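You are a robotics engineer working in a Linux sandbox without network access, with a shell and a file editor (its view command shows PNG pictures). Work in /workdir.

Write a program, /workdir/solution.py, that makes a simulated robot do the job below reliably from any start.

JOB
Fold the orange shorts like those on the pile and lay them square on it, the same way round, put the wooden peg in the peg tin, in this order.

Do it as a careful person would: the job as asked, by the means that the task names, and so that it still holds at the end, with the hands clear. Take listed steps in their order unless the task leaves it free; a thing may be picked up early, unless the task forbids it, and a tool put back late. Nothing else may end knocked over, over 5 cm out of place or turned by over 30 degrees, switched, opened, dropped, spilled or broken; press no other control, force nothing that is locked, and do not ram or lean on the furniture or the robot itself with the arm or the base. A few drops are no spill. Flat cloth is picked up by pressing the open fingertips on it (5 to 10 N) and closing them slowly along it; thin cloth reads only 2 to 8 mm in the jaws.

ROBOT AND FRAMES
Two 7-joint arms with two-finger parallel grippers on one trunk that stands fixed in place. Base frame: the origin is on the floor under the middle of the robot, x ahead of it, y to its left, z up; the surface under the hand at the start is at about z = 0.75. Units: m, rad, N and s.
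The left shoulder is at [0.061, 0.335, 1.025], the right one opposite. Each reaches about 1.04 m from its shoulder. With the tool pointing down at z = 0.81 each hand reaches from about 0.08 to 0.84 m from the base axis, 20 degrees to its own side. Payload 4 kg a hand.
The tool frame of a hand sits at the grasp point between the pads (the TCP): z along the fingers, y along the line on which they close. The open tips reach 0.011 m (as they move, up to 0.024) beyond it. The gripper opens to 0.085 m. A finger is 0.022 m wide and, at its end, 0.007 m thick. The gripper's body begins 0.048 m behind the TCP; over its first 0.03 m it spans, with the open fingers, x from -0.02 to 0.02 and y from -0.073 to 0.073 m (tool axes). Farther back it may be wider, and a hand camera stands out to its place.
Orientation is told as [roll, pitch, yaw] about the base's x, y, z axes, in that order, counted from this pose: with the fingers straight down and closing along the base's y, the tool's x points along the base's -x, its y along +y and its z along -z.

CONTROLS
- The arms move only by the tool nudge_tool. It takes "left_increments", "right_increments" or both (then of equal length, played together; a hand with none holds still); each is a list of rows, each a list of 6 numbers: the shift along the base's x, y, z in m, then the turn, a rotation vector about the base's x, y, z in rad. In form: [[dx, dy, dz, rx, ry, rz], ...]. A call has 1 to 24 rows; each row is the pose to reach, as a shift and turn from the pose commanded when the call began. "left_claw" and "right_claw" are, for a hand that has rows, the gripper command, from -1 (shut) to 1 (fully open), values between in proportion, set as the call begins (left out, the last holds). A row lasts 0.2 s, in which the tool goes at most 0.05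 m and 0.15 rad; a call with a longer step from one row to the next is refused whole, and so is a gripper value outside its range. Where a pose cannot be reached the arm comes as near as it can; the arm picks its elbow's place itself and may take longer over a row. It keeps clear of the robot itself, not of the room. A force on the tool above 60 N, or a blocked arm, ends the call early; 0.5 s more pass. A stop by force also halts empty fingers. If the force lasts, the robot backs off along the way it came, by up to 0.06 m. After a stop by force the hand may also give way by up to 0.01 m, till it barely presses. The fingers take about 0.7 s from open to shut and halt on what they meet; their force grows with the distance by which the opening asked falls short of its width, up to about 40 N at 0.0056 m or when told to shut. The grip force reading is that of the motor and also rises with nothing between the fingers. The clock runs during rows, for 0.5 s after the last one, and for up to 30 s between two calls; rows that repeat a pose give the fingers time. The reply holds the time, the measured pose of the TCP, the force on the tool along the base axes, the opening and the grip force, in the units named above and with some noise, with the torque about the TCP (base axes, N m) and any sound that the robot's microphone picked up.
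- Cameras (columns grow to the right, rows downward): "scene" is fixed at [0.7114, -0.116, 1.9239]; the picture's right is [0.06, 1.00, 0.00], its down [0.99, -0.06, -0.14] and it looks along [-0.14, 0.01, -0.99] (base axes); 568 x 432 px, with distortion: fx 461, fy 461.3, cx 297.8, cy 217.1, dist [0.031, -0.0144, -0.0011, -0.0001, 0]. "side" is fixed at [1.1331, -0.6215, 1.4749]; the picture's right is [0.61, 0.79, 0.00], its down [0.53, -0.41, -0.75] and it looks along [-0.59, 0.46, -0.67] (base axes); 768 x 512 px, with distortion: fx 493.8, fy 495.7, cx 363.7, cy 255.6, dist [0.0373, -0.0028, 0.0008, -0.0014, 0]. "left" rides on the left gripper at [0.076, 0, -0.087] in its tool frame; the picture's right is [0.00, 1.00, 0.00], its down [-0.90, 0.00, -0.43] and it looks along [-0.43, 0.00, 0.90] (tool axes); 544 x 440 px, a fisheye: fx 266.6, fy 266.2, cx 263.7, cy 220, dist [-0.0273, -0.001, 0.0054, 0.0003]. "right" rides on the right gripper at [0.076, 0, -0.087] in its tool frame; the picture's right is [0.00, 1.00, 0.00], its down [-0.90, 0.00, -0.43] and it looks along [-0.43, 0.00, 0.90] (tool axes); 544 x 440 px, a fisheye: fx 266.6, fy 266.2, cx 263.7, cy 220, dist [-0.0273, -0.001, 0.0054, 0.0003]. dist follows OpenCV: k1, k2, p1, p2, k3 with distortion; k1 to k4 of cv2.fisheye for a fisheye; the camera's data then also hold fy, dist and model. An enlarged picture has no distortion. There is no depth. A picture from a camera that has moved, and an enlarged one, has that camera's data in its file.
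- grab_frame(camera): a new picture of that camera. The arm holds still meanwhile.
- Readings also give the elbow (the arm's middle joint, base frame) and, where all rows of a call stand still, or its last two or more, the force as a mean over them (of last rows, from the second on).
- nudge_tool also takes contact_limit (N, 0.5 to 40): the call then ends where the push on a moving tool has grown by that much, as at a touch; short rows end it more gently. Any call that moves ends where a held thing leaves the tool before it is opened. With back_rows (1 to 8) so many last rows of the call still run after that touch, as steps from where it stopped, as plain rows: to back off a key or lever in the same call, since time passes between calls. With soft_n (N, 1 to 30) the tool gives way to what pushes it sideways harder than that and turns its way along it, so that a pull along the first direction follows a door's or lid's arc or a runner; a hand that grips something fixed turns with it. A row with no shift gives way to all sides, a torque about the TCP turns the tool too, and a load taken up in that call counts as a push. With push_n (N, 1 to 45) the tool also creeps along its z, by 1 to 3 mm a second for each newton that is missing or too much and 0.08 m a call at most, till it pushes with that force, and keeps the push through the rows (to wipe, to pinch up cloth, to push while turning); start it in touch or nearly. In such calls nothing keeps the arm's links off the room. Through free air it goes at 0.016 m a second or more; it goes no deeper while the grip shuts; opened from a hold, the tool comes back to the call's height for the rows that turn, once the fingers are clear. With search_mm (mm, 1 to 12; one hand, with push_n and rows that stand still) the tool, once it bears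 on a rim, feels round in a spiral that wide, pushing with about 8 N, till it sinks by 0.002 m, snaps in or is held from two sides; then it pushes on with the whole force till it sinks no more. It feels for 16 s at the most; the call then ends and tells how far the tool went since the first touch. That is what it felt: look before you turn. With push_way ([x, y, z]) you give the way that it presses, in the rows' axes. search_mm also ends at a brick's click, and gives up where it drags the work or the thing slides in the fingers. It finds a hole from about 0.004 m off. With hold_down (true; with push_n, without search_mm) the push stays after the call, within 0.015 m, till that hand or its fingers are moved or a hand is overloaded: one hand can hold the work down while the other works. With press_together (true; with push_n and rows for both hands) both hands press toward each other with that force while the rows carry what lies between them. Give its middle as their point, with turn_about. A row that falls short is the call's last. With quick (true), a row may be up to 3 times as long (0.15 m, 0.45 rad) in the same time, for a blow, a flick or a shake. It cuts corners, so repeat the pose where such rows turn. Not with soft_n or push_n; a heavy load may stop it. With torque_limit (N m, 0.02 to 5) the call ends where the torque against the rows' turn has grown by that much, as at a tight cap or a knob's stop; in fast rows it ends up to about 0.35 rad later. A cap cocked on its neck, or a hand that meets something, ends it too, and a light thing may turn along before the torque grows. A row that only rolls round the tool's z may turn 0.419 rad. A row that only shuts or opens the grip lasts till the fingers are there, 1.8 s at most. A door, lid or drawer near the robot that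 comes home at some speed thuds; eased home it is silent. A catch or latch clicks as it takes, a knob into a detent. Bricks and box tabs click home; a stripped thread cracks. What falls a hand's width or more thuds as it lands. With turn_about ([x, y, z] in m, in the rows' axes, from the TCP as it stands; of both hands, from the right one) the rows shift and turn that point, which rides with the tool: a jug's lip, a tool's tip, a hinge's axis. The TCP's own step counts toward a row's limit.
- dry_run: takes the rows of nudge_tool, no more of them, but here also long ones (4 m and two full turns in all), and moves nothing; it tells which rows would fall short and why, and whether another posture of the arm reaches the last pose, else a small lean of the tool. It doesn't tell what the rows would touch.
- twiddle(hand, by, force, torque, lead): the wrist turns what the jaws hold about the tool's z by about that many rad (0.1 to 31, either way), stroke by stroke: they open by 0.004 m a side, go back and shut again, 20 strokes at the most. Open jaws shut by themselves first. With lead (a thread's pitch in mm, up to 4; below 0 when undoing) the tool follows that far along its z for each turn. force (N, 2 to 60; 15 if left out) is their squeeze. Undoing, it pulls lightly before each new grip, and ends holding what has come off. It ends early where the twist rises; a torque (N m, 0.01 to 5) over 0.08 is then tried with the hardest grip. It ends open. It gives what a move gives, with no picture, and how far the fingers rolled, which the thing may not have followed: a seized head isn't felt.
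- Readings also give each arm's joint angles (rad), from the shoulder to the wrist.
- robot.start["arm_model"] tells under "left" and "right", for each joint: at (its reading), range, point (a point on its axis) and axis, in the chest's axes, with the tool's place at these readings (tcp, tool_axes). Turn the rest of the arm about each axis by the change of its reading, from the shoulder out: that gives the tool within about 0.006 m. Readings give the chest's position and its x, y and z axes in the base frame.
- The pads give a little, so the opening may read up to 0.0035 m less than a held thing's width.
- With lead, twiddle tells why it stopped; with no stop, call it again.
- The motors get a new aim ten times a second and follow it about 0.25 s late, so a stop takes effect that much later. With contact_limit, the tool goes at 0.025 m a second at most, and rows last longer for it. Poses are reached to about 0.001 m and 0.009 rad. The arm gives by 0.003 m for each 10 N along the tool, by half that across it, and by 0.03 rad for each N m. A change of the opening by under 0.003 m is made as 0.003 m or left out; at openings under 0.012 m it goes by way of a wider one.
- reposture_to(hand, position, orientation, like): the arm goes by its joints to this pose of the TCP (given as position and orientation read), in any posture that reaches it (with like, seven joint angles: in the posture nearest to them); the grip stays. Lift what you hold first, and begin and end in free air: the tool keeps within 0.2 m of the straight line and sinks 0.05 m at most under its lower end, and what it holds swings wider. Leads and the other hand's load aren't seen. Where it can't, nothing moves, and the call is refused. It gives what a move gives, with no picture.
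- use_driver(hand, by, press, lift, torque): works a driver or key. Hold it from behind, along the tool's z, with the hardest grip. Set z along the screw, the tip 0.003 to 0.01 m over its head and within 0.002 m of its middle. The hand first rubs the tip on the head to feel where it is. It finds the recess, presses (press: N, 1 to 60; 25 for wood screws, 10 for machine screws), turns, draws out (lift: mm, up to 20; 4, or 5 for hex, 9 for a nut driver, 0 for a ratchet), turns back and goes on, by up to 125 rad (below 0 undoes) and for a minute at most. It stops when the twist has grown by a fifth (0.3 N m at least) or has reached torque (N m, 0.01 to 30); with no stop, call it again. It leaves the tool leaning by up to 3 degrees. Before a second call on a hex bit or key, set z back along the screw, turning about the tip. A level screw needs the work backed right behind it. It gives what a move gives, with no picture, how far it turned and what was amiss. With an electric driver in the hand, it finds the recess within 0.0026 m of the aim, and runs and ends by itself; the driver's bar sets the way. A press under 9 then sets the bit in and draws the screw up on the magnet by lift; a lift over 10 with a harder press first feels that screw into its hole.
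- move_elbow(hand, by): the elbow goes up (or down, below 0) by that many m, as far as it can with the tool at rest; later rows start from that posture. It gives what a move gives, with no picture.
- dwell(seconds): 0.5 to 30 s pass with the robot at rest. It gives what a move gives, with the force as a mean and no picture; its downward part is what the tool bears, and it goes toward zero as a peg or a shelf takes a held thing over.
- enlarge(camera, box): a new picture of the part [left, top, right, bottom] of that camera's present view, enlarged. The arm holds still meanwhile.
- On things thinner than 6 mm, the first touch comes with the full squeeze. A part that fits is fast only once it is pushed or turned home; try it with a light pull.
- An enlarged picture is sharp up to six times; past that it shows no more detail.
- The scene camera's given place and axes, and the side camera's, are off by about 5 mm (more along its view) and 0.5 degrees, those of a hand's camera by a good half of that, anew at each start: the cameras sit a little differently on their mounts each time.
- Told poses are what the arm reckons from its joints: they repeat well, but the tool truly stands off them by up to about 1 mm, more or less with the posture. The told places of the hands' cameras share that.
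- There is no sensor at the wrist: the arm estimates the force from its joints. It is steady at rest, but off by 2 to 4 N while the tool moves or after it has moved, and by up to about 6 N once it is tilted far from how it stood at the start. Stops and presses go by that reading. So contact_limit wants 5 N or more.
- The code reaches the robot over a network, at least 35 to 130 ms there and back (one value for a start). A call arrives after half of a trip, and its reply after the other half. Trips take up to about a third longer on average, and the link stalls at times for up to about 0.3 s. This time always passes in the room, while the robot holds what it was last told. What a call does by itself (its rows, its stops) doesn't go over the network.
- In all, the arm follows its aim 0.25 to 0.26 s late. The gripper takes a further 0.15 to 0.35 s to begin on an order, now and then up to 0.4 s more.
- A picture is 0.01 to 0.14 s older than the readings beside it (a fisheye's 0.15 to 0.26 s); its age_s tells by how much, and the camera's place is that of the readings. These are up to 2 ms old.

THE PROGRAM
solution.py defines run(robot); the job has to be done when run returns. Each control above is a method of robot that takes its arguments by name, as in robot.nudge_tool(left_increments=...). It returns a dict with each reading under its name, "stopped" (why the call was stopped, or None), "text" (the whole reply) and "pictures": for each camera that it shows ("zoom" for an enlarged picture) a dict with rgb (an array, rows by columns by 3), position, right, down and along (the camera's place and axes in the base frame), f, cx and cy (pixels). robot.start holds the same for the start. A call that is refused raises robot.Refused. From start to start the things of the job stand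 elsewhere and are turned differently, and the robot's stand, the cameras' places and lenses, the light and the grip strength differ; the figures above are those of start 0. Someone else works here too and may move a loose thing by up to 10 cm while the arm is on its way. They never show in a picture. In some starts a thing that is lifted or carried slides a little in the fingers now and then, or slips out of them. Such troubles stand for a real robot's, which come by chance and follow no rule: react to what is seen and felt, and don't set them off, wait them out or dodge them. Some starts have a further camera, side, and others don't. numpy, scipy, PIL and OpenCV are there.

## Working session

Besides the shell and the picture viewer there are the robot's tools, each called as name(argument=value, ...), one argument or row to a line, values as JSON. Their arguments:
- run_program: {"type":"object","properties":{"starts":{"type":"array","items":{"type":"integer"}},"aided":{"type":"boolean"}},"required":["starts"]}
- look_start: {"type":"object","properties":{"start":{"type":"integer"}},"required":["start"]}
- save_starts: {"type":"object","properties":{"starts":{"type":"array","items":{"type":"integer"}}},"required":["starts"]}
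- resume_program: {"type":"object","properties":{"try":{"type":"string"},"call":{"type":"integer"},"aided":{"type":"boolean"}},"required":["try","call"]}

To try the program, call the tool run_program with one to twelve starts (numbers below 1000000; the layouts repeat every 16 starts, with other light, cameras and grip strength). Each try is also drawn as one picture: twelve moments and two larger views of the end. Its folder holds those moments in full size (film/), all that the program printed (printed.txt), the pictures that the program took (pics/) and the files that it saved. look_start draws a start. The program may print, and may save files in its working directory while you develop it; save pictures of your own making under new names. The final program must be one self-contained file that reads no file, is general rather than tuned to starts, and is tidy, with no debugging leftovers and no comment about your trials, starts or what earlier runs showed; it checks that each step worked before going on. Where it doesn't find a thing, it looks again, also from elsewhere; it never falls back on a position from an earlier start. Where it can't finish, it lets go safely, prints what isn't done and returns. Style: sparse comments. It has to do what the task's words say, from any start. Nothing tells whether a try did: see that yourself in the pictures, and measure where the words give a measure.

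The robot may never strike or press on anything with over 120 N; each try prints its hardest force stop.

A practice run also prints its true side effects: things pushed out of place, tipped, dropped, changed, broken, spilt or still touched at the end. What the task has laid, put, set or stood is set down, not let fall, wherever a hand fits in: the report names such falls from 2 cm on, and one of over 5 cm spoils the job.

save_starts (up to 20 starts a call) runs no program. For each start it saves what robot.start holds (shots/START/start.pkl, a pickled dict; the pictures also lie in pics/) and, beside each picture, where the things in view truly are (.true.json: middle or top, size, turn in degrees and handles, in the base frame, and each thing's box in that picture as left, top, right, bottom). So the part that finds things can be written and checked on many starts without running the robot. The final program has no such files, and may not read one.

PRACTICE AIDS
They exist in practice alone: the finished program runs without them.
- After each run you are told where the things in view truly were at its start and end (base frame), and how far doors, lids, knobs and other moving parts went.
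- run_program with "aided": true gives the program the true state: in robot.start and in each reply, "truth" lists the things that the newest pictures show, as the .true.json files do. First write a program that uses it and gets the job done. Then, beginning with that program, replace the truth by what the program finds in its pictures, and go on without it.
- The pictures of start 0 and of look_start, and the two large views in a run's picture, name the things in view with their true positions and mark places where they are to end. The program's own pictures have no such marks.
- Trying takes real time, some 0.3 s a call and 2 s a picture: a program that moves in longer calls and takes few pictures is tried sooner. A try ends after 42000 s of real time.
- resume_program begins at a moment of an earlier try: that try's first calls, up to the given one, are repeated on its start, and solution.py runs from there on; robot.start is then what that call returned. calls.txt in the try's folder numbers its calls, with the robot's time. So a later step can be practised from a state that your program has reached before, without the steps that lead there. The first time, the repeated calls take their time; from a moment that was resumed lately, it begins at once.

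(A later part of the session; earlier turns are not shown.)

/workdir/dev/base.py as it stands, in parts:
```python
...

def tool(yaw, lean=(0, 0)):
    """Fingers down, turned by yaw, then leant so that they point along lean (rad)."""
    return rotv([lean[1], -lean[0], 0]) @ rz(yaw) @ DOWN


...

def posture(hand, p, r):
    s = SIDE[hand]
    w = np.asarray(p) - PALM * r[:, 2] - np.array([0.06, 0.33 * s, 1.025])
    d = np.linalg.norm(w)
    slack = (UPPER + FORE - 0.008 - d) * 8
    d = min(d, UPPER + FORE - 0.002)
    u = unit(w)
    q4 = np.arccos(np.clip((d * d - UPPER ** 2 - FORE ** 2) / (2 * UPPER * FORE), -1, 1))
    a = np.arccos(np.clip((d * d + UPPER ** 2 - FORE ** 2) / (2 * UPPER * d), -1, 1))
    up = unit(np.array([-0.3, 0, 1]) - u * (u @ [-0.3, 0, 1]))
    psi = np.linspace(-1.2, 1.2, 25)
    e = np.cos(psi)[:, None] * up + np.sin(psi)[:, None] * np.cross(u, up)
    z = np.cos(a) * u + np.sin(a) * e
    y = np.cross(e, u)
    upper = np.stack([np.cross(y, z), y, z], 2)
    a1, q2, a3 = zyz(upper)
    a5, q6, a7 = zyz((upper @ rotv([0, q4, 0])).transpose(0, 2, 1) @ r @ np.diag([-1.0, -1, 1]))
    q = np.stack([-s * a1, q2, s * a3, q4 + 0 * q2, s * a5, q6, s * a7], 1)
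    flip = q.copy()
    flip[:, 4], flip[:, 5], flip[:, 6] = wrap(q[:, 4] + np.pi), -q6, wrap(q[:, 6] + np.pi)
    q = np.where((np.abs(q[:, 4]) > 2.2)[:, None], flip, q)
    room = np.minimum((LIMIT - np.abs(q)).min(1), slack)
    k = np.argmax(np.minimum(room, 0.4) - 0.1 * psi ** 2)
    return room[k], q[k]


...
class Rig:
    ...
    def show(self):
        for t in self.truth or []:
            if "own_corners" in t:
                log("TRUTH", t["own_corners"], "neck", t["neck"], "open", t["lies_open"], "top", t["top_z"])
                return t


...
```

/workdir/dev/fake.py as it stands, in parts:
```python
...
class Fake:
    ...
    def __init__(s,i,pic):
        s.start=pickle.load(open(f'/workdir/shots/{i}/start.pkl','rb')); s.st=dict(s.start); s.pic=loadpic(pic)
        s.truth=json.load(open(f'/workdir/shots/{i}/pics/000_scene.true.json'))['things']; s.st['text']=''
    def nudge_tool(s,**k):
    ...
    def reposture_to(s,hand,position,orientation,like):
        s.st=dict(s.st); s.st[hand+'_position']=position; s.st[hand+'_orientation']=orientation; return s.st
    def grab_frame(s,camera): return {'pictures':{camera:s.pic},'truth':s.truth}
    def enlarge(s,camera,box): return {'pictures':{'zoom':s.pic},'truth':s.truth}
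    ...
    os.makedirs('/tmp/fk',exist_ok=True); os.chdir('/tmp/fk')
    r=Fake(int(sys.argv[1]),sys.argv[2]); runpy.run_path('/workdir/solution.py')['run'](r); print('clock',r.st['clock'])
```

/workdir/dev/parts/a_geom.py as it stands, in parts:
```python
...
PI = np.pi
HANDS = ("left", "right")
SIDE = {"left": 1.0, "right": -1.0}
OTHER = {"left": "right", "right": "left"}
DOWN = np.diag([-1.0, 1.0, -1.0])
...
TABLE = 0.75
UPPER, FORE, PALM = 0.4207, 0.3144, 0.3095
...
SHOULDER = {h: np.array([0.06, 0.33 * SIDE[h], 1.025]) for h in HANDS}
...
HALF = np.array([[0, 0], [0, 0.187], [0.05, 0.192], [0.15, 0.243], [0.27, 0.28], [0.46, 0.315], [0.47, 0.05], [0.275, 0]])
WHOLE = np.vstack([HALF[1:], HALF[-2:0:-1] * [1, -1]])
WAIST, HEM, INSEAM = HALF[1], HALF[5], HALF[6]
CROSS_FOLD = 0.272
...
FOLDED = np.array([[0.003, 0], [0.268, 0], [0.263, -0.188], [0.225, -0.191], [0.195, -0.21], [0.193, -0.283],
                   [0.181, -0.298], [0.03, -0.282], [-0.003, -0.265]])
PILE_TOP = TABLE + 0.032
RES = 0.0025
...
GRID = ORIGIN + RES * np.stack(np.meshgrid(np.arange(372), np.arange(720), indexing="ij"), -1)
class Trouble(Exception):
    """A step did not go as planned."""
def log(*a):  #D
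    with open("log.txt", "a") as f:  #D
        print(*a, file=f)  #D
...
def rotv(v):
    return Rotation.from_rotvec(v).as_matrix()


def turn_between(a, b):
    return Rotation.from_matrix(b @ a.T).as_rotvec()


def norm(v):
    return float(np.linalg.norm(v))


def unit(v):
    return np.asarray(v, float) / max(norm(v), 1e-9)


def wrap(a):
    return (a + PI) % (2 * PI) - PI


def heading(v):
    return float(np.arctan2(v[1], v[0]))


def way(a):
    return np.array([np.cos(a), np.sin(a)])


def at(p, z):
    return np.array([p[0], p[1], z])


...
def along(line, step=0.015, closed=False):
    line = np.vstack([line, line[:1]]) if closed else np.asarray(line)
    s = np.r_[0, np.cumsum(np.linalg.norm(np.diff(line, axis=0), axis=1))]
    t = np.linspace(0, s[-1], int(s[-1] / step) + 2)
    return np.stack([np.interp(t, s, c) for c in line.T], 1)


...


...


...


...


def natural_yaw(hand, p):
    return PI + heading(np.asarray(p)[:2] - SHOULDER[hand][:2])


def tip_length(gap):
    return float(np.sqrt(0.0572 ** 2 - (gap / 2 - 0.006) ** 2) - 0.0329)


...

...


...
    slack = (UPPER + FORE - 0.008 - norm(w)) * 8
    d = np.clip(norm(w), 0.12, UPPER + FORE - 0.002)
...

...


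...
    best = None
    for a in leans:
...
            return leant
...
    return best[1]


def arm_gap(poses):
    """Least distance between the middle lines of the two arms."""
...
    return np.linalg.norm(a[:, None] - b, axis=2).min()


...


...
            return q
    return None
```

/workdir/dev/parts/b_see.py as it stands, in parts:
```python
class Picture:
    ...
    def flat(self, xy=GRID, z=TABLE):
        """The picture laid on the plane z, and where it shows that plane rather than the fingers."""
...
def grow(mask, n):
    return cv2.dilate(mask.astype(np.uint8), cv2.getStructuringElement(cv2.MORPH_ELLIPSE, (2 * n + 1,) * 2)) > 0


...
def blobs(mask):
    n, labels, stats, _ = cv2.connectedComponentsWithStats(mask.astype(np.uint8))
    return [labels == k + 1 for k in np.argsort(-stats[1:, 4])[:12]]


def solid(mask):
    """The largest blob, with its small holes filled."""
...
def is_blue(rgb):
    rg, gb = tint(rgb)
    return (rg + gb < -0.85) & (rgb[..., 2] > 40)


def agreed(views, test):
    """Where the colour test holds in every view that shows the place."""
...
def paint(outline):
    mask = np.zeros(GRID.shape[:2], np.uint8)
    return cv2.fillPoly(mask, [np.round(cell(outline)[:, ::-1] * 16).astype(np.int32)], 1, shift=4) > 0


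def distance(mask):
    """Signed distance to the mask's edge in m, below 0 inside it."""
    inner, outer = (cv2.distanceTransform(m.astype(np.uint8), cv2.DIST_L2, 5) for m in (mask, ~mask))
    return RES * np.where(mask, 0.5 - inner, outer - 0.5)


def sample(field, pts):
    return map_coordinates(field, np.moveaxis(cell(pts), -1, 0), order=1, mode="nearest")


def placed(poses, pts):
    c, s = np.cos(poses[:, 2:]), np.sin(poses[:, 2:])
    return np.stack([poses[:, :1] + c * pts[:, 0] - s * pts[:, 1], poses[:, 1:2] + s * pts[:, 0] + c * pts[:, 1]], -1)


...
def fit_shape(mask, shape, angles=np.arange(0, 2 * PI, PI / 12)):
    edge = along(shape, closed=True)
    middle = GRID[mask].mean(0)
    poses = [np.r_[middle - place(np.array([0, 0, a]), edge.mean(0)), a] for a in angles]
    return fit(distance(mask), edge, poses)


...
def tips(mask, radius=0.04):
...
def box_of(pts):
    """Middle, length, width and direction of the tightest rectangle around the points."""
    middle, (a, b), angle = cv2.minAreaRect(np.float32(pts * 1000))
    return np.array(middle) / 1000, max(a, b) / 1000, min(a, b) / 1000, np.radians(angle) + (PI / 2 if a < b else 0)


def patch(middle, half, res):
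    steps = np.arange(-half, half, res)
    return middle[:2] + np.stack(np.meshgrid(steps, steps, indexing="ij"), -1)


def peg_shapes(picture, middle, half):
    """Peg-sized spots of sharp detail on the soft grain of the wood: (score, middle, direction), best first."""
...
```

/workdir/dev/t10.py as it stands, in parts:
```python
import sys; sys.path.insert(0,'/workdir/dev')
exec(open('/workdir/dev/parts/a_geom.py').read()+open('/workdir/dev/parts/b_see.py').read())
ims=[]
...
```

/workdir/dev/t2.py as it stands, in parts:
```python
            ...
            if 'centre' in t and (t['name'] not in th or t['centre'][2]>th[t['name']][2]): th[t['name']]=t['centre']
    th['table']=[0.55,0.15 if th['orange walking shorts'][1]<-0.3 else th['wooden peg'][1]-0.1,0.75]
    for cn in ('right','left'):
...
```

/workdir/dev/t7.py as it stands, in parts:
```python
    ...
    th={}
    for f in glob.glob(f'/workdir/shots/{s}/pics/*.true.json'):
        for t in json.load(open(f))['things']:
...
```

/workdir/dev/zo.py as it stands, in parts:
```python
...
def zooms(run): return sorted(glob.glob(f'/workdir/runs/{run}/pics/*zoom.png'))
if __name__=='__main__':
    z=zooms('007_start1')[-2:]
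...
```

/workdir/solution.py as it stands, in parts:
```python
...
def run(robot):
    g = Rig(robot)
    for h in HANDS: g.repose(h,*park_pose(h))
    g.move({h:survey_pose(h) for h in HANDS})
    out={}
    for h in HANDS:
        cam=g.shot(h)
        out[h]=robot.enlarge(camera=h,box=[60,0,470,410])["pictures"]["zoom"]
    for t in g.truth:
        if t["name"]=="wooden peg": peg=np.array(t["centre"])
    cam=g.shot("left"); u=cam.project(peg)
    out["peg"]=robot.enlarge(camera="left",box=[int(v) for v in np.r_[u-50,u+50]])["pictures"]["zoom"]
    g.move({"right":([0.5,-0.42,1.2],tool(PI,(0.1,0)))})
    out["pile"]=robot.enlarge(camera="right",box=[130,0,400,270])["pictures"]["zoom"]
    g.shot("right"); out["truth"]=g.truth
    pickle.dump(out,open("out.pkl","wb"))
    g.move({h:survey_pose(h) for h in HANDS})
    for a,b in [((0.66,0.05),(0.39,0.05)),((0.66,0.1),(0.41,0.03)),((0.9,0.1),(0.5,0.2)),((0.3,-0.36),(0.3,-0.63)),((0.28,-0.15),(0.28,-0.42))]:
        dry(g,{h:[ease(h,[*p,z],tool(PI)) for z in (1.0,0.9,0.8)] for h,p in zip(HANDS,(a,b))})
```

```bash
cd /workdir/dev/parts; ls; python3 - <<'E'
s=open('a_geom.py').read()
i=s.index('def tool(yaw'); j=s.index('def natural_yaw')
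s=s[:i]+'''def frame(q):
    """Axes of a tool at the pose q = (x, y, z, yaw, lean toward x, lean toward y)."""
    return rotv([q[5], -q[4], 0]) @ rotv([0, 0, q[3]]) @ DOWN


def pose(p, z, yaw=PI, lean=(0, 0)):
    return np.r_[p[0], p[1], z, yaw, lean]


def raised(q, dz):
    return q + [0, 0, dz, 0, 0, 0]


def shifted(q, xy):
    return q + np.r_[xy[:2], 0, 0, 0, 0]


'''+s[j:]
s=s.replace('''def posture(hand, p, r):
    """Room left to the joint limits, joint angles and elbow of an arm whose tool is at (p, r)."""
    s = SIDE[hand]
    w = p - PALM * r[:, 2] - SHOULDER[hand]
''','''def wrist(q):
    return q[:3] - PALM * frame(q)[:, 2]


def posture(hand, goal):
    """Room left to the joint limits, joint angles and elbow of an arm whose tool is at goal."""
    s, r = SIDE[hand], frame(goal)
    w = wrist(goal) - SHOULDER[hand]
''')
i=s.index('def ease(')
s=s[:i]+'''def room_at(hand, q):
    beyond = norm(wrist(q) - SHOULDER[hand]) - UPPER - FORE
    return -0.064 - 8 * beyond if beyond > 0 else posture(hand, q)[0]


def ease(hand, q):
    """q, leant toward or away from the shoulder by as little as makes it reachable."""
    out = q[:2] - SHOULDER[hand][:2]
    leans = np.arange(0, 1.6, 0.06) if norm(out) > 0.32 or q[2] > 1.1 else -np.arange(0, 0.5, 0.04)
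    best = None
    for a in leans:
        leant = q + np.r_[0, 0, 0, 0, a * unit(out)]
        room = room_at(hand, leant)
        if room >= 0.09:
            return leant
        if best is None or room > best[0]:
            best = room, leant
    return best[1]


def arm_gap(poses):
    """Least distance between the middle lines of the two arms."""
    a, b = (along([SHOULDER[h], posture(h, q)[2], wrist(q), q[:3]], 0.03) for h, q in poses.items())
    return np.linalg.norm(a[:, None] - b, axis=2).min()


def touching(p, z, yaw, lean, gap):
    """The pose whose fingertips, level and gap apart, touch the height z around p."""
    reach, side = tip_length(gap), np.sign(lean)
    back = reach * np.sin(lean) - 0.005 * side * min(1.0, abs(lean) / 0.3)
    return pose(p - back * way(yaw), z + reach * np.cos(lean) + 0.011 * abs(np.sin(lean)), yaw, lean * way(yaw))


def least_lean(hand, p, z, yaw, gap, most=0.7):
    side = np.sign(way(yaw) @ (p - SHOULDER[hand][:2]))
    for lean in np.arange(0, most + 0.01, 0.05):
        q = touching(p, z, yaw, side * lean, gap)
        if room_at(hand, raised(q, 0.04)) > 0.09 and room_at(hand, q) > 0.09:
            return q
    return None
'''
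open('a_geom.py','w').write(s)
E
cat > c_rig.py <<'E'


class Rig:
    """The arms, grippers and hand cameras."""

    def __init__(self, robot):
        self.robot = robot
        self.last = robot.start
        self.truth = None  #D

    def place(self, h):
        return np.array(self.last[h + "_position"], float)

    def axes(self, h):
        return Rotation.from_euler("xyz", self.last[h + "_orientation"]).as_matrix() @ DOWN

    def pose(self, h):
        p, r = self.place(h), self.axes(h)
        lean = unit(r[:2, 2]) * np.arccos(np.clip(-r[2, 2], -1, 1))
        upright = rotv([-lean[1], lean[0], 0]) @ r @ DOWN
        middle = natural_yaw(h, p)
        return np.r_[p, middle + wrap(heading(upright[:, 0]) - middle), lean]

    def width(self, h):
        return self.last[h + "_gripper_width"]

    def rows(self, h, path):
        p0, r0 = self.place(h), self.axes(h)
        p, r, rows = p0, r0, []
        for q in path:
            shift, turn = q[:3] - p, turn_between(r, frame(q))
            p = p + shift * min(1.0, 0.049 / max(norm(shift), 1e-9))
            r = rotv(turn * min(1.0, 0.147 / max(norm(turn), 1e-9))) @ r
            rows.append([float(v) for v in np.r_[p - p0, turn_between(r0, r)]])
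        return rows

    def play(self, paths, gaps=None, **options):
        """Runs the paths, a pose a row; gaps are the openings to set as they begin."""
        count = len(next(iter(paths.values())))
        calls = -(-count // 24)
        for k in range(calls):
            part = {h: path[k * count // calls:(k + 1) * count // calls] for h, path in paths.items()}
            args = {h + "_increments": self.rows(h, path) for h, path in part.items()}
            if gaps and k == 0:
                args.update({h + "_claw": float(np.clip(g / 0.0425 - 1, -1, 1)) for h, g in gaps.items()})
            t0 = time.time()  #D
            self.last = self.robot.nudge_tool(**args, **options)
            self.note("n%d %s" % (len(part[next(iter(part))]), "".join(o[0] for o in options)), t0)  #D
            if self.last["stopped"]:
                if "contact_limit" in options and "left the tool" not in self.last["stopped"]:
                    return True
                raise Trouble(self.last["stopped"])
            if not options and any(norm(self.place(h) - path[-1][:3]) > 0.03 for h, path in part.items()):
                raise Trouble("a hand fell short")
        return False

    def go(self, goals, speed=0.045, gaps=None, rest=0, **options):
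        """Moves through the poses, leaning the tools where reach asks for it. True if a touch ended it."""
        ways = {h: np.atleast_2d(g) for h, g in goals.items()}
        paths = {h: [] for h in ways}
        now = {h: self.pose(h) for h in ways}
        for k in range(len(next(iter(ways.values())))):
            n = 1 + int(max(max(norm(w[k, :3] - now[h][:3]) / 0.1, abs(w[k, 3] - now[h][3]) / 0.5) for h, w in ways.items()))
            knots = {h: np.array([now[h]] + [ease(h, q) for q in np.linspace(now[h], w[k], n + 1)[1:]]) for h, w in ways.items()}
            effort = np.max([[max(norm(b[:3] - a[:3]) / speed, norm(turn_between(frame(a), frame(b))) / 0.135, 1e-3)
                              for a, b in zip(q, q[1:])] for q in knots.values()], axis=0)
            marks = np.r_[0, np.cumsum(effort)]
            steps = np.linspace(0, marks[-1], int(np.ceil(marks[-1] - 0.05)) + 1 + (marks[-1] <= 0.05))[1:]
            for h, q in knots.items():
                paths[h] += list(np.stack([np.interp(steps, marks, c) for c in q.T], 1))
                now[h] = q[-1]
        return self.play({h: path + [now[h]] * rest for h, path in paths.items()}, gaps, **options)

    def stay(self, gaps, rows=1, **options):
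        self.play({h: [self.pose(h)] * rows for h in gaps}, gaps, **options)

    def repose(self, h, q):
        t0 = time.time()  #D
        self.last = self.robot.reposture_to(
            hand=h, position=[float(v) for v in q[:3]], like=[float(v) for v in posture(h, q)[1]],
            orientation=[float(v) for v in Rotation.from_matrix(frame(q) @ DOWN).as_euler("xyz")])
        self.note("repose", t0)  #D

    def zoom(self, h, pts=None, margin=0.03, z=TABLE):
        """An enlarged picture of the points on the table, or of all that the hand's camera has ahead of it."""
        box = [90, 0, 437, 300]
        if pts is not None:
            pts = np.atleast_2d(pts)[:, :2]
            pts = np.vstack([pts + margin * way(a) for a in np.arange(4) * PI / 2])
            v = (np.c_[pts, np.full(len(pts), z)] - self.place(h)) @ self.axes(h) - [0.076, 0, -0.087]
            v = v @ np.array([[0, 1, 0], [-0.9, 0, -0.43], [-0.43, 0, 0.9]]).T
            off = np.linalg.norm(v[:, :2], axis=1, keepdims=True) + 1e-9
            angle = np.arctan2(off, v[:, 2:])
            uv = 266.5 * v[:, :2] / off * angle * (1 - 0.027 * angle ** 2) + [263.7, 220]
            low = np.clip(uv.min(0), 0, [500, 396])
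            box = np.r_[low, np.clip(uv.max(0), low + 40, [543, 439])]
        reply = self.robot.enlarge(camera=h, box=[int(b) for b in box])
        self.truth = next((t for t in reply.get("truth") or [] if "own_corners" in t), self.truth)  #D
        return Picture(reply["pictures"]["zoom"])
#D
    def note(self, what, t0):  #D
        extra = [l[:150] for l in self.last["text"].split("\n") if l and not l.startswith(("clock", "left_", "right_", "chest")) and "joints allow" not in l and "mean force" not in l]  #D
        log("  %s %.0fs t%.1f" % (what, time.time() - t0, self.last["clock"]), *["%s %s w%.1f F%.0f" % (h[0], " ".join("%.3f" % v for v in self.place(h)), 1000 * self.width(h), norm(self.last[h + "_ft_force"])) for h in HANDS], *extra)  #D
E
cat > d_job.py <<'E'


class Job:
    def __init__(self, robot):
        self.rig = Rig(robot)
        self.pile = self.tin = self.peg = self.site = None
        self.shots = 0  #D
        self.variant = VARIANT(robot)  #D

    # Looking

    def to_survey(self):
        self.rig.go({h: pose((0.47, 0.2 * SIDE[h]), 1.25, PI, (0.3, 0)) for h in HANDS}, gaps=dict.fromkeys(HANDS, 0.085))

    def park(self, h):
        return pose((0.38, 0.5 * SIDE[h]), 1.15)

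    def over(self, h, p, height):
        """The pose from which the hand's camera has p, height below it, in the clear part of its view."""
        return pose(np.asarray(p)[:2] - [0.046, 0], TABLE + height - 0.1, PI, (0.2, 0))

    def look_at_cloth(self):
        self.to_survey()
        wide = [self.rig.zoom(h).flat() for h in HANDS]
        mask = solid(agreed(wide, is_orange))
        if mask.sum() * RES ** 2 < 0.01:
            raise Trouble("the shorts are not in view")
        self.pictures = [self.rig.zoom(h, GRID[mask][::20], 0.04) for h in HANDS]
        views = [p.flat(z=TABLE + 0.003) for p in self.pictures]
        mask = solid(agreed(views, is_orange) & grow(mask, 16))
        self.shots += 1  #D
        t = self.rig.truth  #D
        log("LOOK %d area %.3f" % (self.shots, mask.sum() * RES ** 2), t and ([np.round(c, 3).tolist() for c in t["own_corners"]], t["neck"], t["lies_open"], t["top_z"]))  #D
        pickle.dump(dict(mask=np.packbits(mask), truth=t, pics=[vars(p) for p in self.pictures], site=self.site, pile=self.pile), open("look%02d.pkl" % self.shots, "wb"))  #D
        return mask

    def find_pile(self, near=None):
        if near is None:
            green = solid(agreed([self.rig.zoom("right").flat(z=PILE_TOP)], is_green) & (GRID[..., 0] > 0.24))
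            if green.sum() * RES ** 2 < 0.02:
                raise Trouble("the pile is not in view")
            near = GRID[green].mean(0)
        self.rig.go({"right": self.over("right", near, 0.42)})
        green = solid(agreed([self.rig.zoom("right", near, 0.24, PILE_TOP).flat(z=PILE_TOP)], is_green))
        found, misfit = fit_shape(green, FOLDED)
        log("PILE", found.round(3), round(misfit, 2))  #D
        if misfit > 0.4:
            raise Trouble("the pile's outline is unclear")
        self.pile = found
        self.pile_dist = distance(paint(place(found, FOLDED))) - 0.008

    def find_tin(self, near=None):
        picture = self.rig.zoom("left", near, 0.16)
        xy = patch(near, 0.16, 0.001) if near is not None else GRID
        rgb, valid = picture.flat(xy, TABLE + 0.028)
        for blob in blobs(grow(is_blue(rgb) & valid & (xy[..., 0] > 0.22), 1)):
            middle, length, width, angle = box_of(xy[blob])
            if 0.075 < length < 0.135 and 0.05 < width < 0.105:
                log("TIN", middle.round(3), round(length, 3), round(width, 3), round(np.degrees(angle)))  #D
                return np.r_[middle, angle]
        return None

    def find_peg(self, spots, half):
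        found = []
        for spot in spots:
            found += peg_shapes(self.rig.zoom("left", spot, half), np.asarray(spot), half)
        if not found:
            return None
        score, middle, angle = max(found, key=lambda f: f[0])
        log("PEG", middle.round(3), round(np.degrees(angle)), [round(f[0]) for f in found])  #D
        return np.r_[middle, angle]

    def survey(self):
        for h in HANDS:
            self.rig.repose(h, self.park(h))
        self.rig.go({h: self.over(h, (0.47, 0.35 * SIDE[h]), 0.55) for h in HANDS}, gaps=dict.fromkeys(HANDS, 0.085))
        self.tin = self.find_tin()
        self.peg = self.find_peg([(0.52, 0.25), (0.52, 0.45)], 0.2)
        self.find_pile()
        self.choose_site()

    def choose_site(self):
        """Where to spread the shorts: waistband to the right, clear of the other things, corners in reach."""
        poses = np.array([(x, y, a) for x in np.arange(0.6, 0.86, 0.01) for y in np.arange(-0.4, 0.05, 0.01)
                          for a in np.radians(np.arange(85, 131, 5))])
        edge = placed(poses, along(WHOLE, 0.04, closed=True))
        short = lambda have, want: np.maximum(want - have, 0) ** 2
        cost = 4 * short(sample(self.pile_dist, edge).min(1), 0.05) + 1e-4 * (poses[:, 2] - 1.9) ** 2
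        for thing, size, margin, weight in ((self.tin, (0.05, 0.038), 0.05, 4), (self.peg, (0.036, 0.009), 0.03, 1)):
            if thing is not None:
                dist = distance(paint(place(thing, np.array([[1, 1], [1, -1], [-1, -1], [-1, 1]]) * size)))
                cost += weight * short(sample(dist, edge).min(1), margin)
        near_edge = place(self.pile, FOLDED)[:, 0].min()
        cost += 2 * short(edge[..., 0].min(1), min(near_edge, 0.32)) + 2 * short(0.96, edge[..., 0].max(1))
        far = placed(poses, np.array([WAIST, HEM]) * [1, -1])
        for k, h in enumerate(("right", "left")):
            cost += 0.25 * short(0.8, np.linalg.norm(far[:, k] - SHOULDER[h][:2], axis=1))
        self.site = poses[np.argmin(cost)]
        log("SITE", self.site.round(3), "cost %.5f" % cost.min())  #D

    # Taking and leaving cloth

    def grip_on(self, h, tip, dist, closing=None, end=None, gap=0.045):
        """The best (cost, pose) to pinch at a tip; end is (place, turn) where the hand is to take it."""
        want = heading(tip.inward) if closing is None else heading(closing) - PI / 2
        middle = natural_yaw(h, tip.p)
        options = []
        for yaw in middle + wrap(want + np.radians(np.arange(0, 360, 15)) - middle):
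            cost = 0.2 * abs(wrap(2 * (yaw - want))) / 2 + 0.08 * abs(yaw - middle)
            if end is not None:
                cost += 0.4 * max(abs(yaw + end[1] - natural_yaw(h, end[0])) - 2.0, 0)
            if abs(yaw - middle) < 2.1:
                options.append((cost, yaw))
        best = None
        for cost, yaw in sorted(options):
            if best and cost >= best[0]:
                break
            fingers = np.outer([1, -1], way(yaw + PI / 2)) * (gap / 2 + 0.002)
            inset = next((s for s in np.arange(0.018, 0.04, 0.002)
                          if sample(dist, tip.p + s * tip.inward + fingers).max() < -0.002), 0.04)
            p = tip.p + inset * tip.inward
            beside = sample(self.pile_dist, p + 1.4 * fingers)
            if beside.max() > -0.015 and beside.min() < 0.012:
                continue
            q = least_lean(h, p, PILE_TOP if beside.max() < 0 else TABLE, yaw, gap)
            if q is not None and (best is None or cost + norm(q[4:]) < best[0]):
                best = cost + norm(q[4:]), q
        return best

    def pinch(self, grips, gap=0.045, clear=0.04, force=6, slack=True):
        """Presses the open fingertips on the cloth and shuts them; gives the thickness in each hand."""
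        rig = self.rig
        ways = {h: [pose(rig.place(h) + 0.6 * (q[:3] - rig.place(h)), max(rig.place(h)[2] - 0.2, 0.98), q[3], q[4:]),
                    raised(q, clear + 0.06), raised(q, clear)] for h, q in grips.items()}
        for h in HANDS:
            if h not in grips:
                ways[h] = [self.park(h)] * 3
        rig.go(ways, gaps=dict.fromkeys(grips, gap))
        rig.go({h: raised(q, -0.001) for h, q in grips.items()}, contact_limit=force)
        if len(grips) == 2:
            now = {h: rig.pose(h) for h in HANDS}
            for h in HANDS:
                toward = unit(grips[OTHER[h]][:2] - grips[h][:2])
                now[h] = shifted(now[h], slack * toward * gap / 2 * abs(way(grips[h][3] + PI / 2) @ toward))
            rig.go(now, speed=0.012, push_n=force)
        rig.stay(dict.fromkeys(grips, 0.0), rows=2, push_n=force)
        held = {h: rig.width(h) for h in grips}
        if min(held.values()) < 0.001:
            raise Trouble("the fingers shut on nothing")
        return held

    def check_held(self, hands):
        if any(self.rig.width(h) < 0.001 for h in hands):
            raise Trouble("the cloth slipped out")

    def release(self, hands, brush=None, gap=0.045):
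        rig = self.rig
        rig.stay(dict.fromkeys(hands, gap))
        ways = {}
        for h in hands:
            q = rig.pose(h) if brush is None else shifted(rig.pose(h), brush[h])
            ways[h] = [q, q - np.r_[0.03 * frame(q)[:, 2], 0, 0, 0], raised(q, 0.06) - np.r_[0.05 * frame(q)[:, 2], 0, 0, 0]]
        rig.go(ways, speed=0.03)

    def let_go(self):
        """Lowers whatever the hands still hold onto the free part of the table and opens them."""
        rig = self.rig
        holding = [h for h in HANDS if 0.001 < rig.width(h) < 0.03]
        goals = {}
        for h in HANDS:
            q = rig.pose(h)
            goals[h] = q if h in holding else raised(q, max(0.95 - q[2], 0))
            if h in holding and q[2] > 0.88:
                goals[h] = pose((0.78, np.clip(q[1], 0.2 * SIDE[h] - 0.25, 0.2 * SIDE[h] + 0.25)), 0.83, natural_yaw(h, q))
        try:
            rig.go(goals, gaps={h: 0.045 for h in HANDS if h not in holding})
        except Trouble:
            pass
        self.release(HANDS)

    def carry(self, bars, splay=0.0, **options):
        """Takes the line between the hands through the bars, each (left point, right point), the tools turning with it."""
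        rig = self.rig

        def describe(left, right, near):
            line = left - right
            return np.r_[(left + right) / 2, near + wrap(heading(line) - near), norm(line[:2]), line[2]]

        now = describe(rig.place("left"), rig.place("right"), PI / 2)
        ways = {h: [] for h in HANDS}
        for left, right in bars:
            goal = describe(left, right, PI / 2)
            for b in np.linspace(now, goal, 2 + int(abs(goal[3] - now[3]) / 0.4))[1:]:
                for h in HANDS:
                    p = b[:3] + SIDE[h] * np.r_[b[4] * way(b[3]), b[5]] / 2
                    middle = natural_yaw(h, p)
                    yaw = np.clip(b[3] + self.twist[h], middle - 2.45, middle + 2.45)
                    ways[h].append(pose(p, p[2], yaw, -SIDE[h] * splay * way(b[3])))
            now = goal
        touched = rig.go(ways, **options)
        self.check_held(HANDS)
        return touched

    def take_two(self, grips, **options):
        held = self.pinch(grips, **options)
        angle = PI / 2 + wrap(heading(grips["left"][:2] - grips["right"][:2]) - PI / 2)
        self.twist = {h: grips[h][3] - angle for h in HANDS}
        return held

    def stretch(self, most):
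        """Draws the hands apart until the cloth is taut; gives their distance."""
        rig = self.rig
        line = rig.place("left") - rig.place("right")
        step = unit(line[:2]) * max(most - norm(line), 0.002) / 2
        taut = rig.go({h: shifted(rig.pose(h), SIDE[h] * step) for h in HANDS}, speed=0.02, contact_limit=6)
        self.check_held(HANDS)
        span = norm(rig.place("left") - rig.place("right"))
        log("SPAN %.3f from %.3f" % (span, norm(line)), taut)  #D
        return span - 0.012 * taut

    # Spreading

    def strip(self, h, q, toward):
        """Hangs the shorts from one corner and lays them out in a strip that ends on the side toward."""
        rig = self.rig
        self.pinch({h: q}, clear=0.05)
        pile = place(self.pile, FOLDED)
        x = float(np.clip(pile[:, 0].max() + 0.14, 0.78, 0.85))
        y = toward * (0.48 if toward == SIDE[h] else 0.14)
        y = max(y, pile[:, 1].min() + 0.03)
        top = np.array([0.68, y - 0.62 * toward])
        first = q[:2] + 0.3 * (top - q[:2])
        rig.go({h: [pose(first, 1.15, q[3]), pose(top, 1.5, natural_yaw(h, top))]}, rest=2)
        self.check_held([h])
        yaw = natural_yaw(h, (x, y))
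        rig.go({h: [pose((x - 0.02, y - 0.4 * toward), 1.2, yaw), pose((x, y), 0.8, yaw)]})
        self.release([h])

    def hold_up(self, grips):
        """Hangs the shorts from two corners, taut; gives the span."""
        rig = self.rig
        self.take_two(grips)
        left, right = rig.place("left"), rig.place("right")
        middle, half = (left + right) / 2, min(norm(left - right), 0.62) / 2
        turn = PI / 2 + 0.5 * wrap(heading(left - right) - PI / 2)
        first = np.array([min(middle[0], 0.7), 0.7 * middle[1], 1.1])
        second = np.array([0.68, self.site[1] + 0.22, 1.3])
        self.carry([(first + at(half * way(turn), 0), first - at(half * way(turn), 0)),
                    (second + [0, half, 0], second - [0, half, 0])])
        return self.stretch(0.7)

    def lay_outward(self, span):
        y, half = self.site[1] + 0.27, np.array([0, span / 2, 0])
        self.carry([(np.array([x, y, z]) + half, np.array([x, y, z]) - half) for x, z in ((0.55, 1.35), (0.45, 1.27), (0.89, 0.8))])
        self.release(HANDS)

    def lay_on_site(self, span):
        """With a side seam held, waist in the right hand: drags the shorts in over the far table onto the site."""
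        waist, hem = place(self.site, [WAIST, HEM])
        seam, out = unit(hem - waist), way(self.site[2] - PI / 2)
        ends = [(waist + hem) / 2 + 0.02 * out + s * span / 2 * seam for s in (1, -1)]
        right = ends[1] + 0.4 * out
        right[0] = min(right[0], 0.96)
        self.carry([(at(right + [-0.03, 0] + span * way(1.62), 1.36), at(right + [-0.03, 0], 1.36))], rest=1)
        self.carry([(at(right + span * seam, 1.1), at(right, 1.1)), (at(ends[0], TABLE + 0.035), at(ends[1], TABLE + 0.035))])
        self.release(HANDS, {h: 0.025 * SIDE[h] * seam for h in HANDS})

    def pull_side(self, grips, lie, side):
        """Lifts one side seam by its ends, stretches it and lays it where it belongs."""
        rig = self.rig
        self.take_two(grips)
        heights = {h: rig.place(h)[2] for h in HANDS}
        waist, hem = place(lie, np.array([WAIST, HEM]) * [1, side])
        seam, out = unit(hem - waist), way(lie[2] + side * PI / 2)
        half = norm(rig.place("left") - rig.place("right")) / 2
        middle = (waist + hem) / 2
        bar = lambda d, z, half: (at(middle + d * out + half * seam, z), at(middle + d * out - half * seam, z))
        self.carry([bar(-0.07, TABLE + 0.13, half)])
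        half = self.stretch(0.45) / 2
        low = bar(-0.005, 0, half)
        self.carry([bar(-0.03, TABLE + 0.08, half), [at(p, min(heights[h], TABLE + 0.03) + 0.012) for p, h in zip(low, HANDS)]], speed=0.03)
        self.release(HANDS, {h: 0.025 * SIDE[h] * seam for h in HANDS})

    def pair(self, left, right, dist, along_line=False):
        line = left.p - right.p
        turn = PI / 2 + 0.3 - (PI / 2 + wrap(heading(line) - PI / 2))
        grips = {h: self.grip_on(h, t, dist, line if along_line else None, ((0.55, 0.15 * SIDE[h]), turn))
                 for h, t in zip(HANDS, (left, right))}
        if None in grips.values():
            return None
        grips = {h: g[1] for h, g in grips.items()}
        log("PAIR gap %.3f" % arm_gap(grips), left.p.round(2), right.p.round(2))  #D
        return grips if arm_gap(grips) > 0.14 else None

    def lie_of(self, mask):
        """The pose of the spread shorts, judged by the near half."""
        dist = distance(mask)
        starts = [self.site + [dx, dy, da] for dx in (-0.04, 0, 0.04) for dy in (-0.04, 0, 0.04) for da in (-0.15, 0, 0.15)]
        near, misfit = fit(dist, along(np.vstack([[[0, -0.1]], HALF[1:]])), starts)
        return near, misfit

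    def spread(self):
        last, pulls = None, 0
        for _ in range(12):
            try:
                mask = self.look_at_cloth()
                dist, found = distance(mask), tips(mask)
                known = {}
                for name, c in zip(("H0", "H1", "W0", "W1"), self.rig.truth["own_corners"]):
                    t = min(found, key=lambda t: norm(t.p - c[:2]))
                    if norm(t.p - c[:2]) < (0.06 if last in ("site", "pull") else 0.04) and t.kind is None:
                        t.kind, known[name] = name, t
                sides = SIDES
                log("KNOWN", last, {k: t.p.round(2).tolist() for k, t in known.items()})
                if last in ("site", "pull"):
                    whole, misfit = fit_shape(mask, WHOLE, self.site[2] + np.array([-0.3, 0, 0.3]))
                    lie, near_misfit = self.lie_of(mask)
                    log("WHOLE", whole.round(3), round(misfit, 2), "NEAR", lie.round(3), round(near_misfit, 2))
                    if misfit < 0.25 or (pulls >= 2 and misfit < 0.5):
                        return whole
                    off = {}
                    for w, h in sides:
                        if w in known and h in known:
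                            side = 1 if (known[w].p + known[h].p - 2 * lie[:2]) @ way(lie[2] + PI / 2) > 0 else -1
                            off[side] = norm(np.array([known[w].p, known[h].p]) - place(lie, np.array([WAIST, HEM]) * [1, side])), w, h
                    if pulls < 3 and off and (-1 in off):
                        side = max(off, key=lambda s: off[s][0])
                        grips = self.pair(known[off[side][2]], known[off[side][1]], dist, True)
                        if grips:
                            log("PULL", side)
                            pulls, last = pulls + 1, "pull"
                            self.pull_side(grips, lie, side)
                            continue
                pulls, grips = 0, None
                for w, h in sides:
                    if not grips and w in known and h in known and norm(known[w].p - known[h].p) > 0.25:
                        grips = self.pair(known[h], known[w], dist, True)
                if grips:
                    log("SIDE HOLD")
                    last = "site"
                    self.lay_on_site(self.hold_up(grips))
                    continue
                waists = [t for k, t in known.items() if k[0] == "W"]
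                hems = [t for k, t in known.items() if k[0] == "H"]
                if last == "strip":
                    pairs = [(a, b) for a in hems for b in waists + hems if a.p[1] - b.p[1] > 0.4]
                    for a, b in pairs:
                        grips = grips or self.pair(a, b, dist)
                    if grips:
                        log("END HOLD")
                        last = "ends"
                        self.lay_outward(self.hold_up(grips))
                        continue
                options = []
                for t in found[:5] + waists + hems:
                    toward = -1 if t in waists else 1 if t in hems else 0
                    for h in HANDS:
                        grip = self.grip_on(h, t, dist)
                        if grip:
                            fresh = last == "strip" and norm(t.p - self.left_at) < 0.12
                            cost = t.cover + 0.1 * grip[0] - 0.5 * (t in waists) - 0.25 * (t in hems) + 0.1 * (toward == -SIDE[h]) + 0.45 * fresh
                            options.append((cost, h, grip[1], toward or SIDE[h]))
                _, h, q, toward = min(options, key=lambda o: o[0])
                log("STRIP", h, q.round(2), toward)
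                last = None
                self.strip(h, q, toward)
                last, self.left_at = "strip", self.rig.place(h)[:2]
            except Trouble as trouble:
                log("TROUBLE", trouble)  #D
                last = None if last in ("ends", "strip") else last
                self.let_go()
        raise Trouble("the shorts would not lie flat")

    # Folding

    def fold_in_half(self, lie):
        rig = self.rig
        gap, drop = self.variant["gap"], self.variant["drop"]
        inset = gap / 2 + 0.008
        spots = {"right": WAIST + [inset, -0.013], "left": HEM + [-inset, -0.018]}
        grips = {h: least_lean(h, place(lie, s * [1, -1]), TABLE, lie[2] + PI / 2, gap) for h, s in spots.items()}
        if any(q is None for q in grips.values()):
            raise Trouble("the far corners are out of reach")
        log("HALF", self.pinch(grips, gap, clear=0.015))
        inward, ways = way(lie[2] + PI / 2), {}
        for h in HANDS:
            q = rig.pose(h)
            tip = q[:3] + 0.022 * frame(q)[:, 2]
            radius = (lie[:2] - tip[:2]) @ inward
            crease = tip[:2] + radius * inward
            ways[h] = [raised(q, 0.02)]
            for a in np.linspace(0, PI, 7)[1:]:
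                end = a / PI
                reach = radius - self.variant["short"] * end
                ways[h].append(pose(crease - reach * np.cos(a) * inward, TABLE + 0.03 + drop * end + 0.8 * reach * np.sin(a), q[3]))
        rig.go(ways, speed=0.035)
        self.check_held(HANDS)
        self.release(HANDS, {h: 0.03 * inward + 0.02 * SIDE[h] * way(lie[2]) for h in HANDS}, gap)

    def lay_on_pile(self, lie):
        """Lifts the half-folded shorts by the line of the cross fold and lays them on the pile, waistband on top."""
        rig = self.rig
        gap, splay, across = 0.05, 0.2, {"left": 0.028, "right": 0.25}
        target = self.pile
        turn = wrap(target[2] + PI - lie[2])
        grips = {}
        for h, v in across.items():
            p, end = place(lie, [CROSS_FOLD, v]), place(target, [0, -v])
            yaw = min((lie[2] + k * PI - PI / 2 for k in (-1, 0, 1, 2)),
                      key=lambda a: max(abs(a - natural_yaw(h, p)), abs(a + turn - natural_yaw(h, end))))
            side = SIDE[h] * np.sign(way(yaw) @ way(lie[2] + PI / 2))
            grips[h] = touching(p, TABLE + 0.004, yaw, side * splay, gap)
        held = self.take_two(grips, gap=gap, clear=0.02, force=self.variant["force"], slack=False)
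        log("RIDGE", held)
        span = norm(rig.place("left") - rig.place("right")) + 0.003
        middle = (across["left"] + across["right"]) / 2
        bar = lambda a, z: [at(place(target, [a, s * span / 2 - middle]), z) for s in (1, -1)]
        self.carry([[raised(rig.pose(h), 0.3)[:3] for h in HANDS], bar(0.36, PILE_TOP + 0.3)], splay, speed=0.035, rest=2)
        rig.robot.grab_frame(camera="scene")  #D
        rig.zoom("left"); rig.zoom("right")  #D
        self.carry([bar(0.07, PILE_TOP + 0.07), bar(0.025, PILE_TOP + 0.024 + 0.016)], splay, speed=0.025)
        self.release(HANDS, {h: -self.variant["brush"] * way(target[2]) for h in HANDS}, gap)

    def look_at_pile(self):
        middle = place(self.pile, FOLDED).mean(0)
        self.rig.go({"right": self.over("right", middle, 0.42), "left": self.park("left")}, gaps=dict.fromkeys(HANDS, 0.085))
        picture = self.rig.zoom("right", middle, 0.26, PILE_TOP)
        mask = solid(agreed([picture.flat(z=PILE_TOP + 0.01)], is_orange))
        found, misfit = fit_shape(mask, FOLDED, self.pile[2] + np.array([-0.2, 0, 0.2]))
        log("ON PILE", (found - self.pile).round(3), round(misfit, 2), self.rig.truth)  #D
        pickle.dump(dict(mask=np.packbits(mask), truth=self.rig.truth, pics=[vars(picture)], pile=self.pile), open("pile%02d.pkl" % self.shots, "wb"))  #D
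        return found, misfit

    # The peg

    def put_peg(self):
        rig = self.rig
        rig.go({"left": self.over("left", (self.peg[:2] + self.tin[:2]) / 2, 0.4), "right": self.park("right")})
        tin = self.find_tin(self.tin[:2])
        peg = self.find_peg([self.peg[:2]], 0.17)
        middle = natural_yaw("left", peg)
        yaw = middle + wrap(2 * (peg[2] - middle)) / 2
        grip = touching(peg[:2], TABLE, yaw, 0, 0.04)
        rig.go({"left": [raised(grip, 0.1), raised(grip, 0.015)]}, gaps={"left": 0.04})
        rig.go({"left": raised(grip, 0.003)}, contact_limit=6)
        rig.stay({"left": 0.0})
        log("PEG HELD", rig.width("left"))  #D
        middle = natural_yaw("left", tin)
        drop = pose(tin, grip[2] + 0.006, middle + wrap(2 * (tin[2] - middle)) / 2)
        rig.go({"left": [raised(grip, 0.08), raised(drop, 0.075), raised(drop, 0.015)]}, speed=0.03)
        rig.go({"left": raised(drop, -0.002)}, contact_limit=6)
        rig.stay({"left": 0.028})
        rig.go({"left": [raised(drop, 0.08), self.over("left", tin, 0.3)]})
        rig.zoom("left", tin[:2], 0.09)


def run(robot):
    job = Job(robot)
    job.survey()
    try:
        lie = job.spread()
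        job.fold_in_half(lie)
        mask = job.look_at_cloth()
        lie, misfit = fit_shape(mask, HALF, lie[2] + np.array([-0.2, 0, 0.2]))
        log("HALF FIT", lie.round(3), round(misfit, 2))
        job.lay_on_pile(lie)
        job.look_at_pile()
    except Trouble as trouble:
        print("not done:", trouble)
        log("TROUBLE", trouble)
        job.let_go()
    job.put_peg()
E
cd /workdir; python3 - <<'E'
import pickle
for s in range(4):
    for run in (f'007_start{s}',):
        try: t=pickle.load(open(f'runs/{run}/t3.pkl','rb')); import numpy as np; c=np.array(t['own_corners']); print(s,np.linalg.norm(c[:2,None]-c[2:],axis=2).round(2))
        except Exception as e: pass
t=pickle.load(open('runs/007_start1/t4.pkl','rb')); print(t['own_corners'])
E
```

```text
a_geom.py
b_see.py
0 [[0.62 0.42]
 [0.44 0.2 ]]
1 [[0.57 0.33]
 [0.46 0.4 ]]
3 [[0.57 0.4 ]
 [0.32 0.2 ]]
[[0.811, 0.249, 0.752], [0.798, -0.262, 0.764], [0.349, -0.17, 0.772], [0.367, 0.16, 0.786]]
```

```bash
cd /workdir; cat > dev/parts/x_dev.py <<'E'
SIDES = [("W1", "H0"), ("W0", "H1")]  #D
def VARIANT(robot):  #D
    import os, re  #D
    m = re.search(r"start(\d+)", os.getcwd())  #D
    k = int(m.group(1)) if m else 0  #D
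    v = dict(gap=(0.045, 0.034)[k % 2], drop=(0.008, 0.025)[k // 2 % 2], short=0.015, force=(6, 9)[k // 2 % 2], brush=(0.0, 0.04)[k % 2])  #D
    log("VARIANT", k, v)  #D
    return v  #D
E
cat > dev/build.py <<'E'
import sys,re,glob
src=''.join(open(f).read() for f in sorted(glob.glob('/workdir/dev/parts/*.py')))
if 'final' in sys.argv:
    src=''.join(l for l in src.splitlines(True) if not l.rstrip().endswith('#D'))
    src=re.sub(r'\n{4,}','\n\n\n',src).rstrip()+'\n'
open('/workdir/solution.py','w').write(src)
print(len(src.splitlines()),'lines')
E
cat > dev/fake2.py <<'E'
import sys,os,pickle,json,glob,time,numpy as np,cv2
from scipy.spatial.transform import Rotation as Rot
sys.path.insert(0,'/workdir')
import solution as S
PILES={1:(0.312,-0.248,0.341),4:(0.40,-0.15,0.0),6:(0.36,-0.399,0.333),7:(0.496,-0.131,-0.158),8:(0.387,-0.239,0.051),9:(0.346,-0.292,0.228)}
def layout(s):
    th={}
    for f in glob.glob(f'/workdir/shots/{s}/pics/*.true.json'):
        for t in json.load(open(f))['things']:
            if t['name']!='folded shorts' or t['centre'][2]>0.77: th[t['name']]=t
    if s in PILES: pile=np.array(PILES[s])
    else:
        t=th['folded shorts']; a=np.radians(t['yaw']+90); pile=np.r_[np.array(t['centre'][:2])-S.place(np.array([0,0,a]),[0.139,-0.1585]),a]
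    return pile,np.r_[th['peg tin']['top'][:2],np.radians(th['peg tin']['yaw'])],np.r_[th['wooden peg']['centre'][:2],np.radians(th['wooden peg']['yaw'])],th['orange walking shorts']
BOX=np.array([[1,1],[1,-1],[-1,-1],[-1,1]])
class Fake:
    class Refused(Exception): pass
    def __init__(s,i):
        s.start=pickle.load(open(f'/workdir/shots/{i}/start.pkl','rb')); s.st=dict(s.start); s.st['text']=''
        s.pile,s.tin,s.peg,t=layout(i); s.set(np.array(t['centre'][:2])+0.12*np.array([S.way(a)*(1+0.25*(k%2)) for k,a in enumerate(np.arange(8)*np.pi/4)]),[[0,0]]*4); s.tight=[]; s.span=0.6; s.what=''
    def set(s,poly,corners,z=0.752): s.cloth=poly; s.z=z; s.truth=dict(own_corners=[list(c)+[0.75] for c in corners],neck=0,lies_open=0,top_z=0)
    def nudge_tool(s,**k):
        s.st=dict(s.st); s.st['stopped']=None; P={}
        for h in S.HANDS:
            p0=np.array(s.st[h+'_position']); r0=Rot.from_euler('xyz',s.st[h+'_orientation'])
            rows=np.array(k.get(h+'_increments',[[0]*6]),float); assert len(rows)<=24
            if h+'_increments' in k:
                n=len(rows); assert np.linalg.norm(np.diff(np.r_[[np.zeros(3)],rows[:,:3]],axis=0),axis=1).max()<=0.05
                if 'contact_limit' in k and len(k)==3 and abs(rows[-1,2])<1e-3:
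                    d=np.linalg.norm(np.array(s.st0['left'])-s.st0['right']); rows=rows*np.clip((s.span-d)/2/np.linalg.norm(rows[-1,:3]),0,1); s.st['stopped']='force'
            P[h]=[]
            for r in rows:
                s.st[h+'_position']=list(p0+r[:3]); s.st[h+'_orientation']=list((Rot.from_rotvec(r[3:])*r0).as_euler('xyz'))
                g=S.Rig(s); g.last=s.st; P[h].append(g.pose(h))
            rooms=[S.posture(h,q)[0] for q in P[h]]
            if min(rooms)<0.02: s.tight.append((s.what,h,round(min(rooms),2),P[h][np.argmin(rooms)].round(2).tolist()))
            if h+'_claw' in k: s.st[h+'_gripper_width']=max(0.004,(k[h+'_claw']+1)*0.0425)
        gaps=[S.arm_gap({h:P[h][min(i,len(P[h])-1)] for h in S.HANDS}) for i in range(0,n,2)]
        if min(gaps)<0.15: s.tight.append((s.what,'gap',round(min(gaps),3)))
        s.st0={h:s.st[h+'_position'] for h in S.HANDS}
        s.st['clock']+=0.5+0.2*n
        return s.st
    def reposture_to(s,hand,position,orientation,like):
        s.st=dict(s.st); s.st[hand+'_position']=position; s.st[hand+'_orientation']=orientation; return s.st
    def grab_frame(s,camera): return {}
    def dwell(s,seconds): return s.st
    def enlarge(s,camera,box):
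        R=Rot.from_euler('xyz',s.st[camera+'_orientation']).as_matrix()@S.DOWN
        p=np.array(s.st[camera+'_position'])+R@[0.076,0,-0.087]; ax=np.array([[0,1,0],[-0.9028,0,-0.43],[-0.43,0,0.9028]])@R.T
        c=(np.array([[box[i],box[j]] for i in (0,2) for j in (1,3)])-[263.7,220])/266.5; t=np.linalg.norm(c,axis=1,keepdims=True); c=np.clip(c/t*np.tan(np.minimum(t*(1+.027*t*t),1.4)),-2.14,2.14)
        lo,hi=c.min(0),c.max(0); f=544/(hi-lo).max(); cc=272-f*(lo+hi)/2
        im=np.full((544,544,3),(215,175,120),np.uint8)
        for poly,z,col in [(S.place(s.pile,S.FOLDED),0.782,(110,125,80)),(S.place(s.tin,BOX*(0.05,0.038)),0.778,(60,95,150)),(S.place(s.peg,BOX*(0.036,0.008)),0.757,(250,225,160)),(s.cloth,s.z,(205,120,75))]:
            v=(np.c_[poly,np.full(len(poly),z)]-p)@ax.T; cv2.fillPoly(im,[np.round((v[:,:2]/np.maximum(v[:,2:],0.02)*f+cc)*16).astype(np.int32)],col,cv2.LINE_AA,4)
        im=np.clip(im+np.random.normal(0,1.5,im.shape),0,255).astype(np.uint8)
        return {'pictures':{'zoom':dict(rgb=im,position=p,right=ax[0],down=ax[1],along=ax[2],f=f,cx=cc[0],cy=cc[1])},'truth':[s.truth]}
def hook(name,after=None):
    f=getattr(S.Job,name)
    if hasattr(f,'orig'): f=f.orig
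    def g(self,*a,**k):
        self.rig.robot.what=name; out=f(self,*a,**k)
        if after: after(self,self.rig.robot,*a)
        return out
    g.orig=f; setattr(S.Job,name,g)
def a_strip(j,r,h,q,toward):
    e=j.rig.place(h)[:2]; o=e-[0,0.64*toward]; m=(e+o)/2
    r.set(np.array([e,m+[0.12,0],o,m-[0.12,0]]),[o,m,e,m] if toward<0 else [e,m,o,m]); r.span=0.62
def a_out(j,r,span):
    L,R=j.rig.place('left')[:2]+[0.04,0],j.rig.place('right')[:2]+[0.04,0]; T=R+[-0.43,0.14]
    r.set(np.array([L,R,R+[-0.25,0],T,T+[0.08,0.25],T+[0.26,0.2],L+[-0.2,-0.15]]),[L,T,R,(L+R)/2]); r.span=0.41
def flat(r,lie,bend=0):
    P=S.WHOLE.copy(); P[8:10]+=[-bend,0]
    c=S.place(lie,P); r.set(c,[c[4],c[8],c[-1],c[0]])
if __name__=='__main__':
    hook('strip',a_strip); hook('lay_outward',a_out); hook('lay_on_site',lambda j,r,span:flat(r,j.site,0.1)); hook('pull_side',lambda j,r,g,lie,side:flat(r,lie))
    hook('fold_in_half',lambda j,r,lie:r.set(S.place(lie,S.HALF),[[0,0]]*4)); hook('lay_on_pile',lambda j,r,lie:r.set(S.place(j.pile,S.FOLDED),[[0,0]]*4,0.792)); hook('put_peg'); hook('hold_up'); hook('survey')
    for i in map(int,sys.argv[1:]):
        d=f'/tmp/fk/start{i}'; os.makedirs(d,exist_ok=True); os.chdir(d); open('log.txt','w')
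        r=Fake(i); t=time.time(); S.run(r)
        L=open('log.txt').read().split('\n')
        print(i,'clock %.0f cpu %.0f'%(r.st['clock'],time.time()-t),[l[:46] if l.startswith(('SITE','TROUBLE','ON PILE')) else l.split()[0] for l in L if l.startswith(('SITE','TROUBLE','STRIP','END','SIDE','PULL','ON PILE'))])
        for x in r.tight: print('    ',x)
E
python3 dev/build.py; python3 dev/fake2.py 0 && cut -c1-200 /tmp/fk/start0/log.txt | grep -v '^  '
```

```text
966 linesTraceback (most recent call last):
  File "/workdir/dev/fake2.py", line 79, in <module>
    r=Fake(i); t=time.time(); S.run(r)
  File "/workdir/dev/fake2.py", line 20, in __init__
    s.pile,s.tin,s.peg,t=layout(i); s.set(np.array(t['centre'][:2])+0.12*np.array([S.way(a)*(1+0.25*(k%2)) for k,a in enumerate(np.arange(8)*np.pi/4)]),[[0,0]]*4); s.tight=[]; s.span=0.6; s.what=''
                         ~~~~~~^^^
  File "/workdir/dev/fake2.py", line 14, in layout
    return pile,np.r_[th['peg tin']['top'][:2],np.radians(th['peg tin']['yaw'])],np.r_[th['wooden peg']['centre'][:2],np.radians(th['wooden peg']['yaw'])],th['orange walking shorts']
                      ~~~~~~~~~~~~~^^^^^^^
KeyError: 'top'
```

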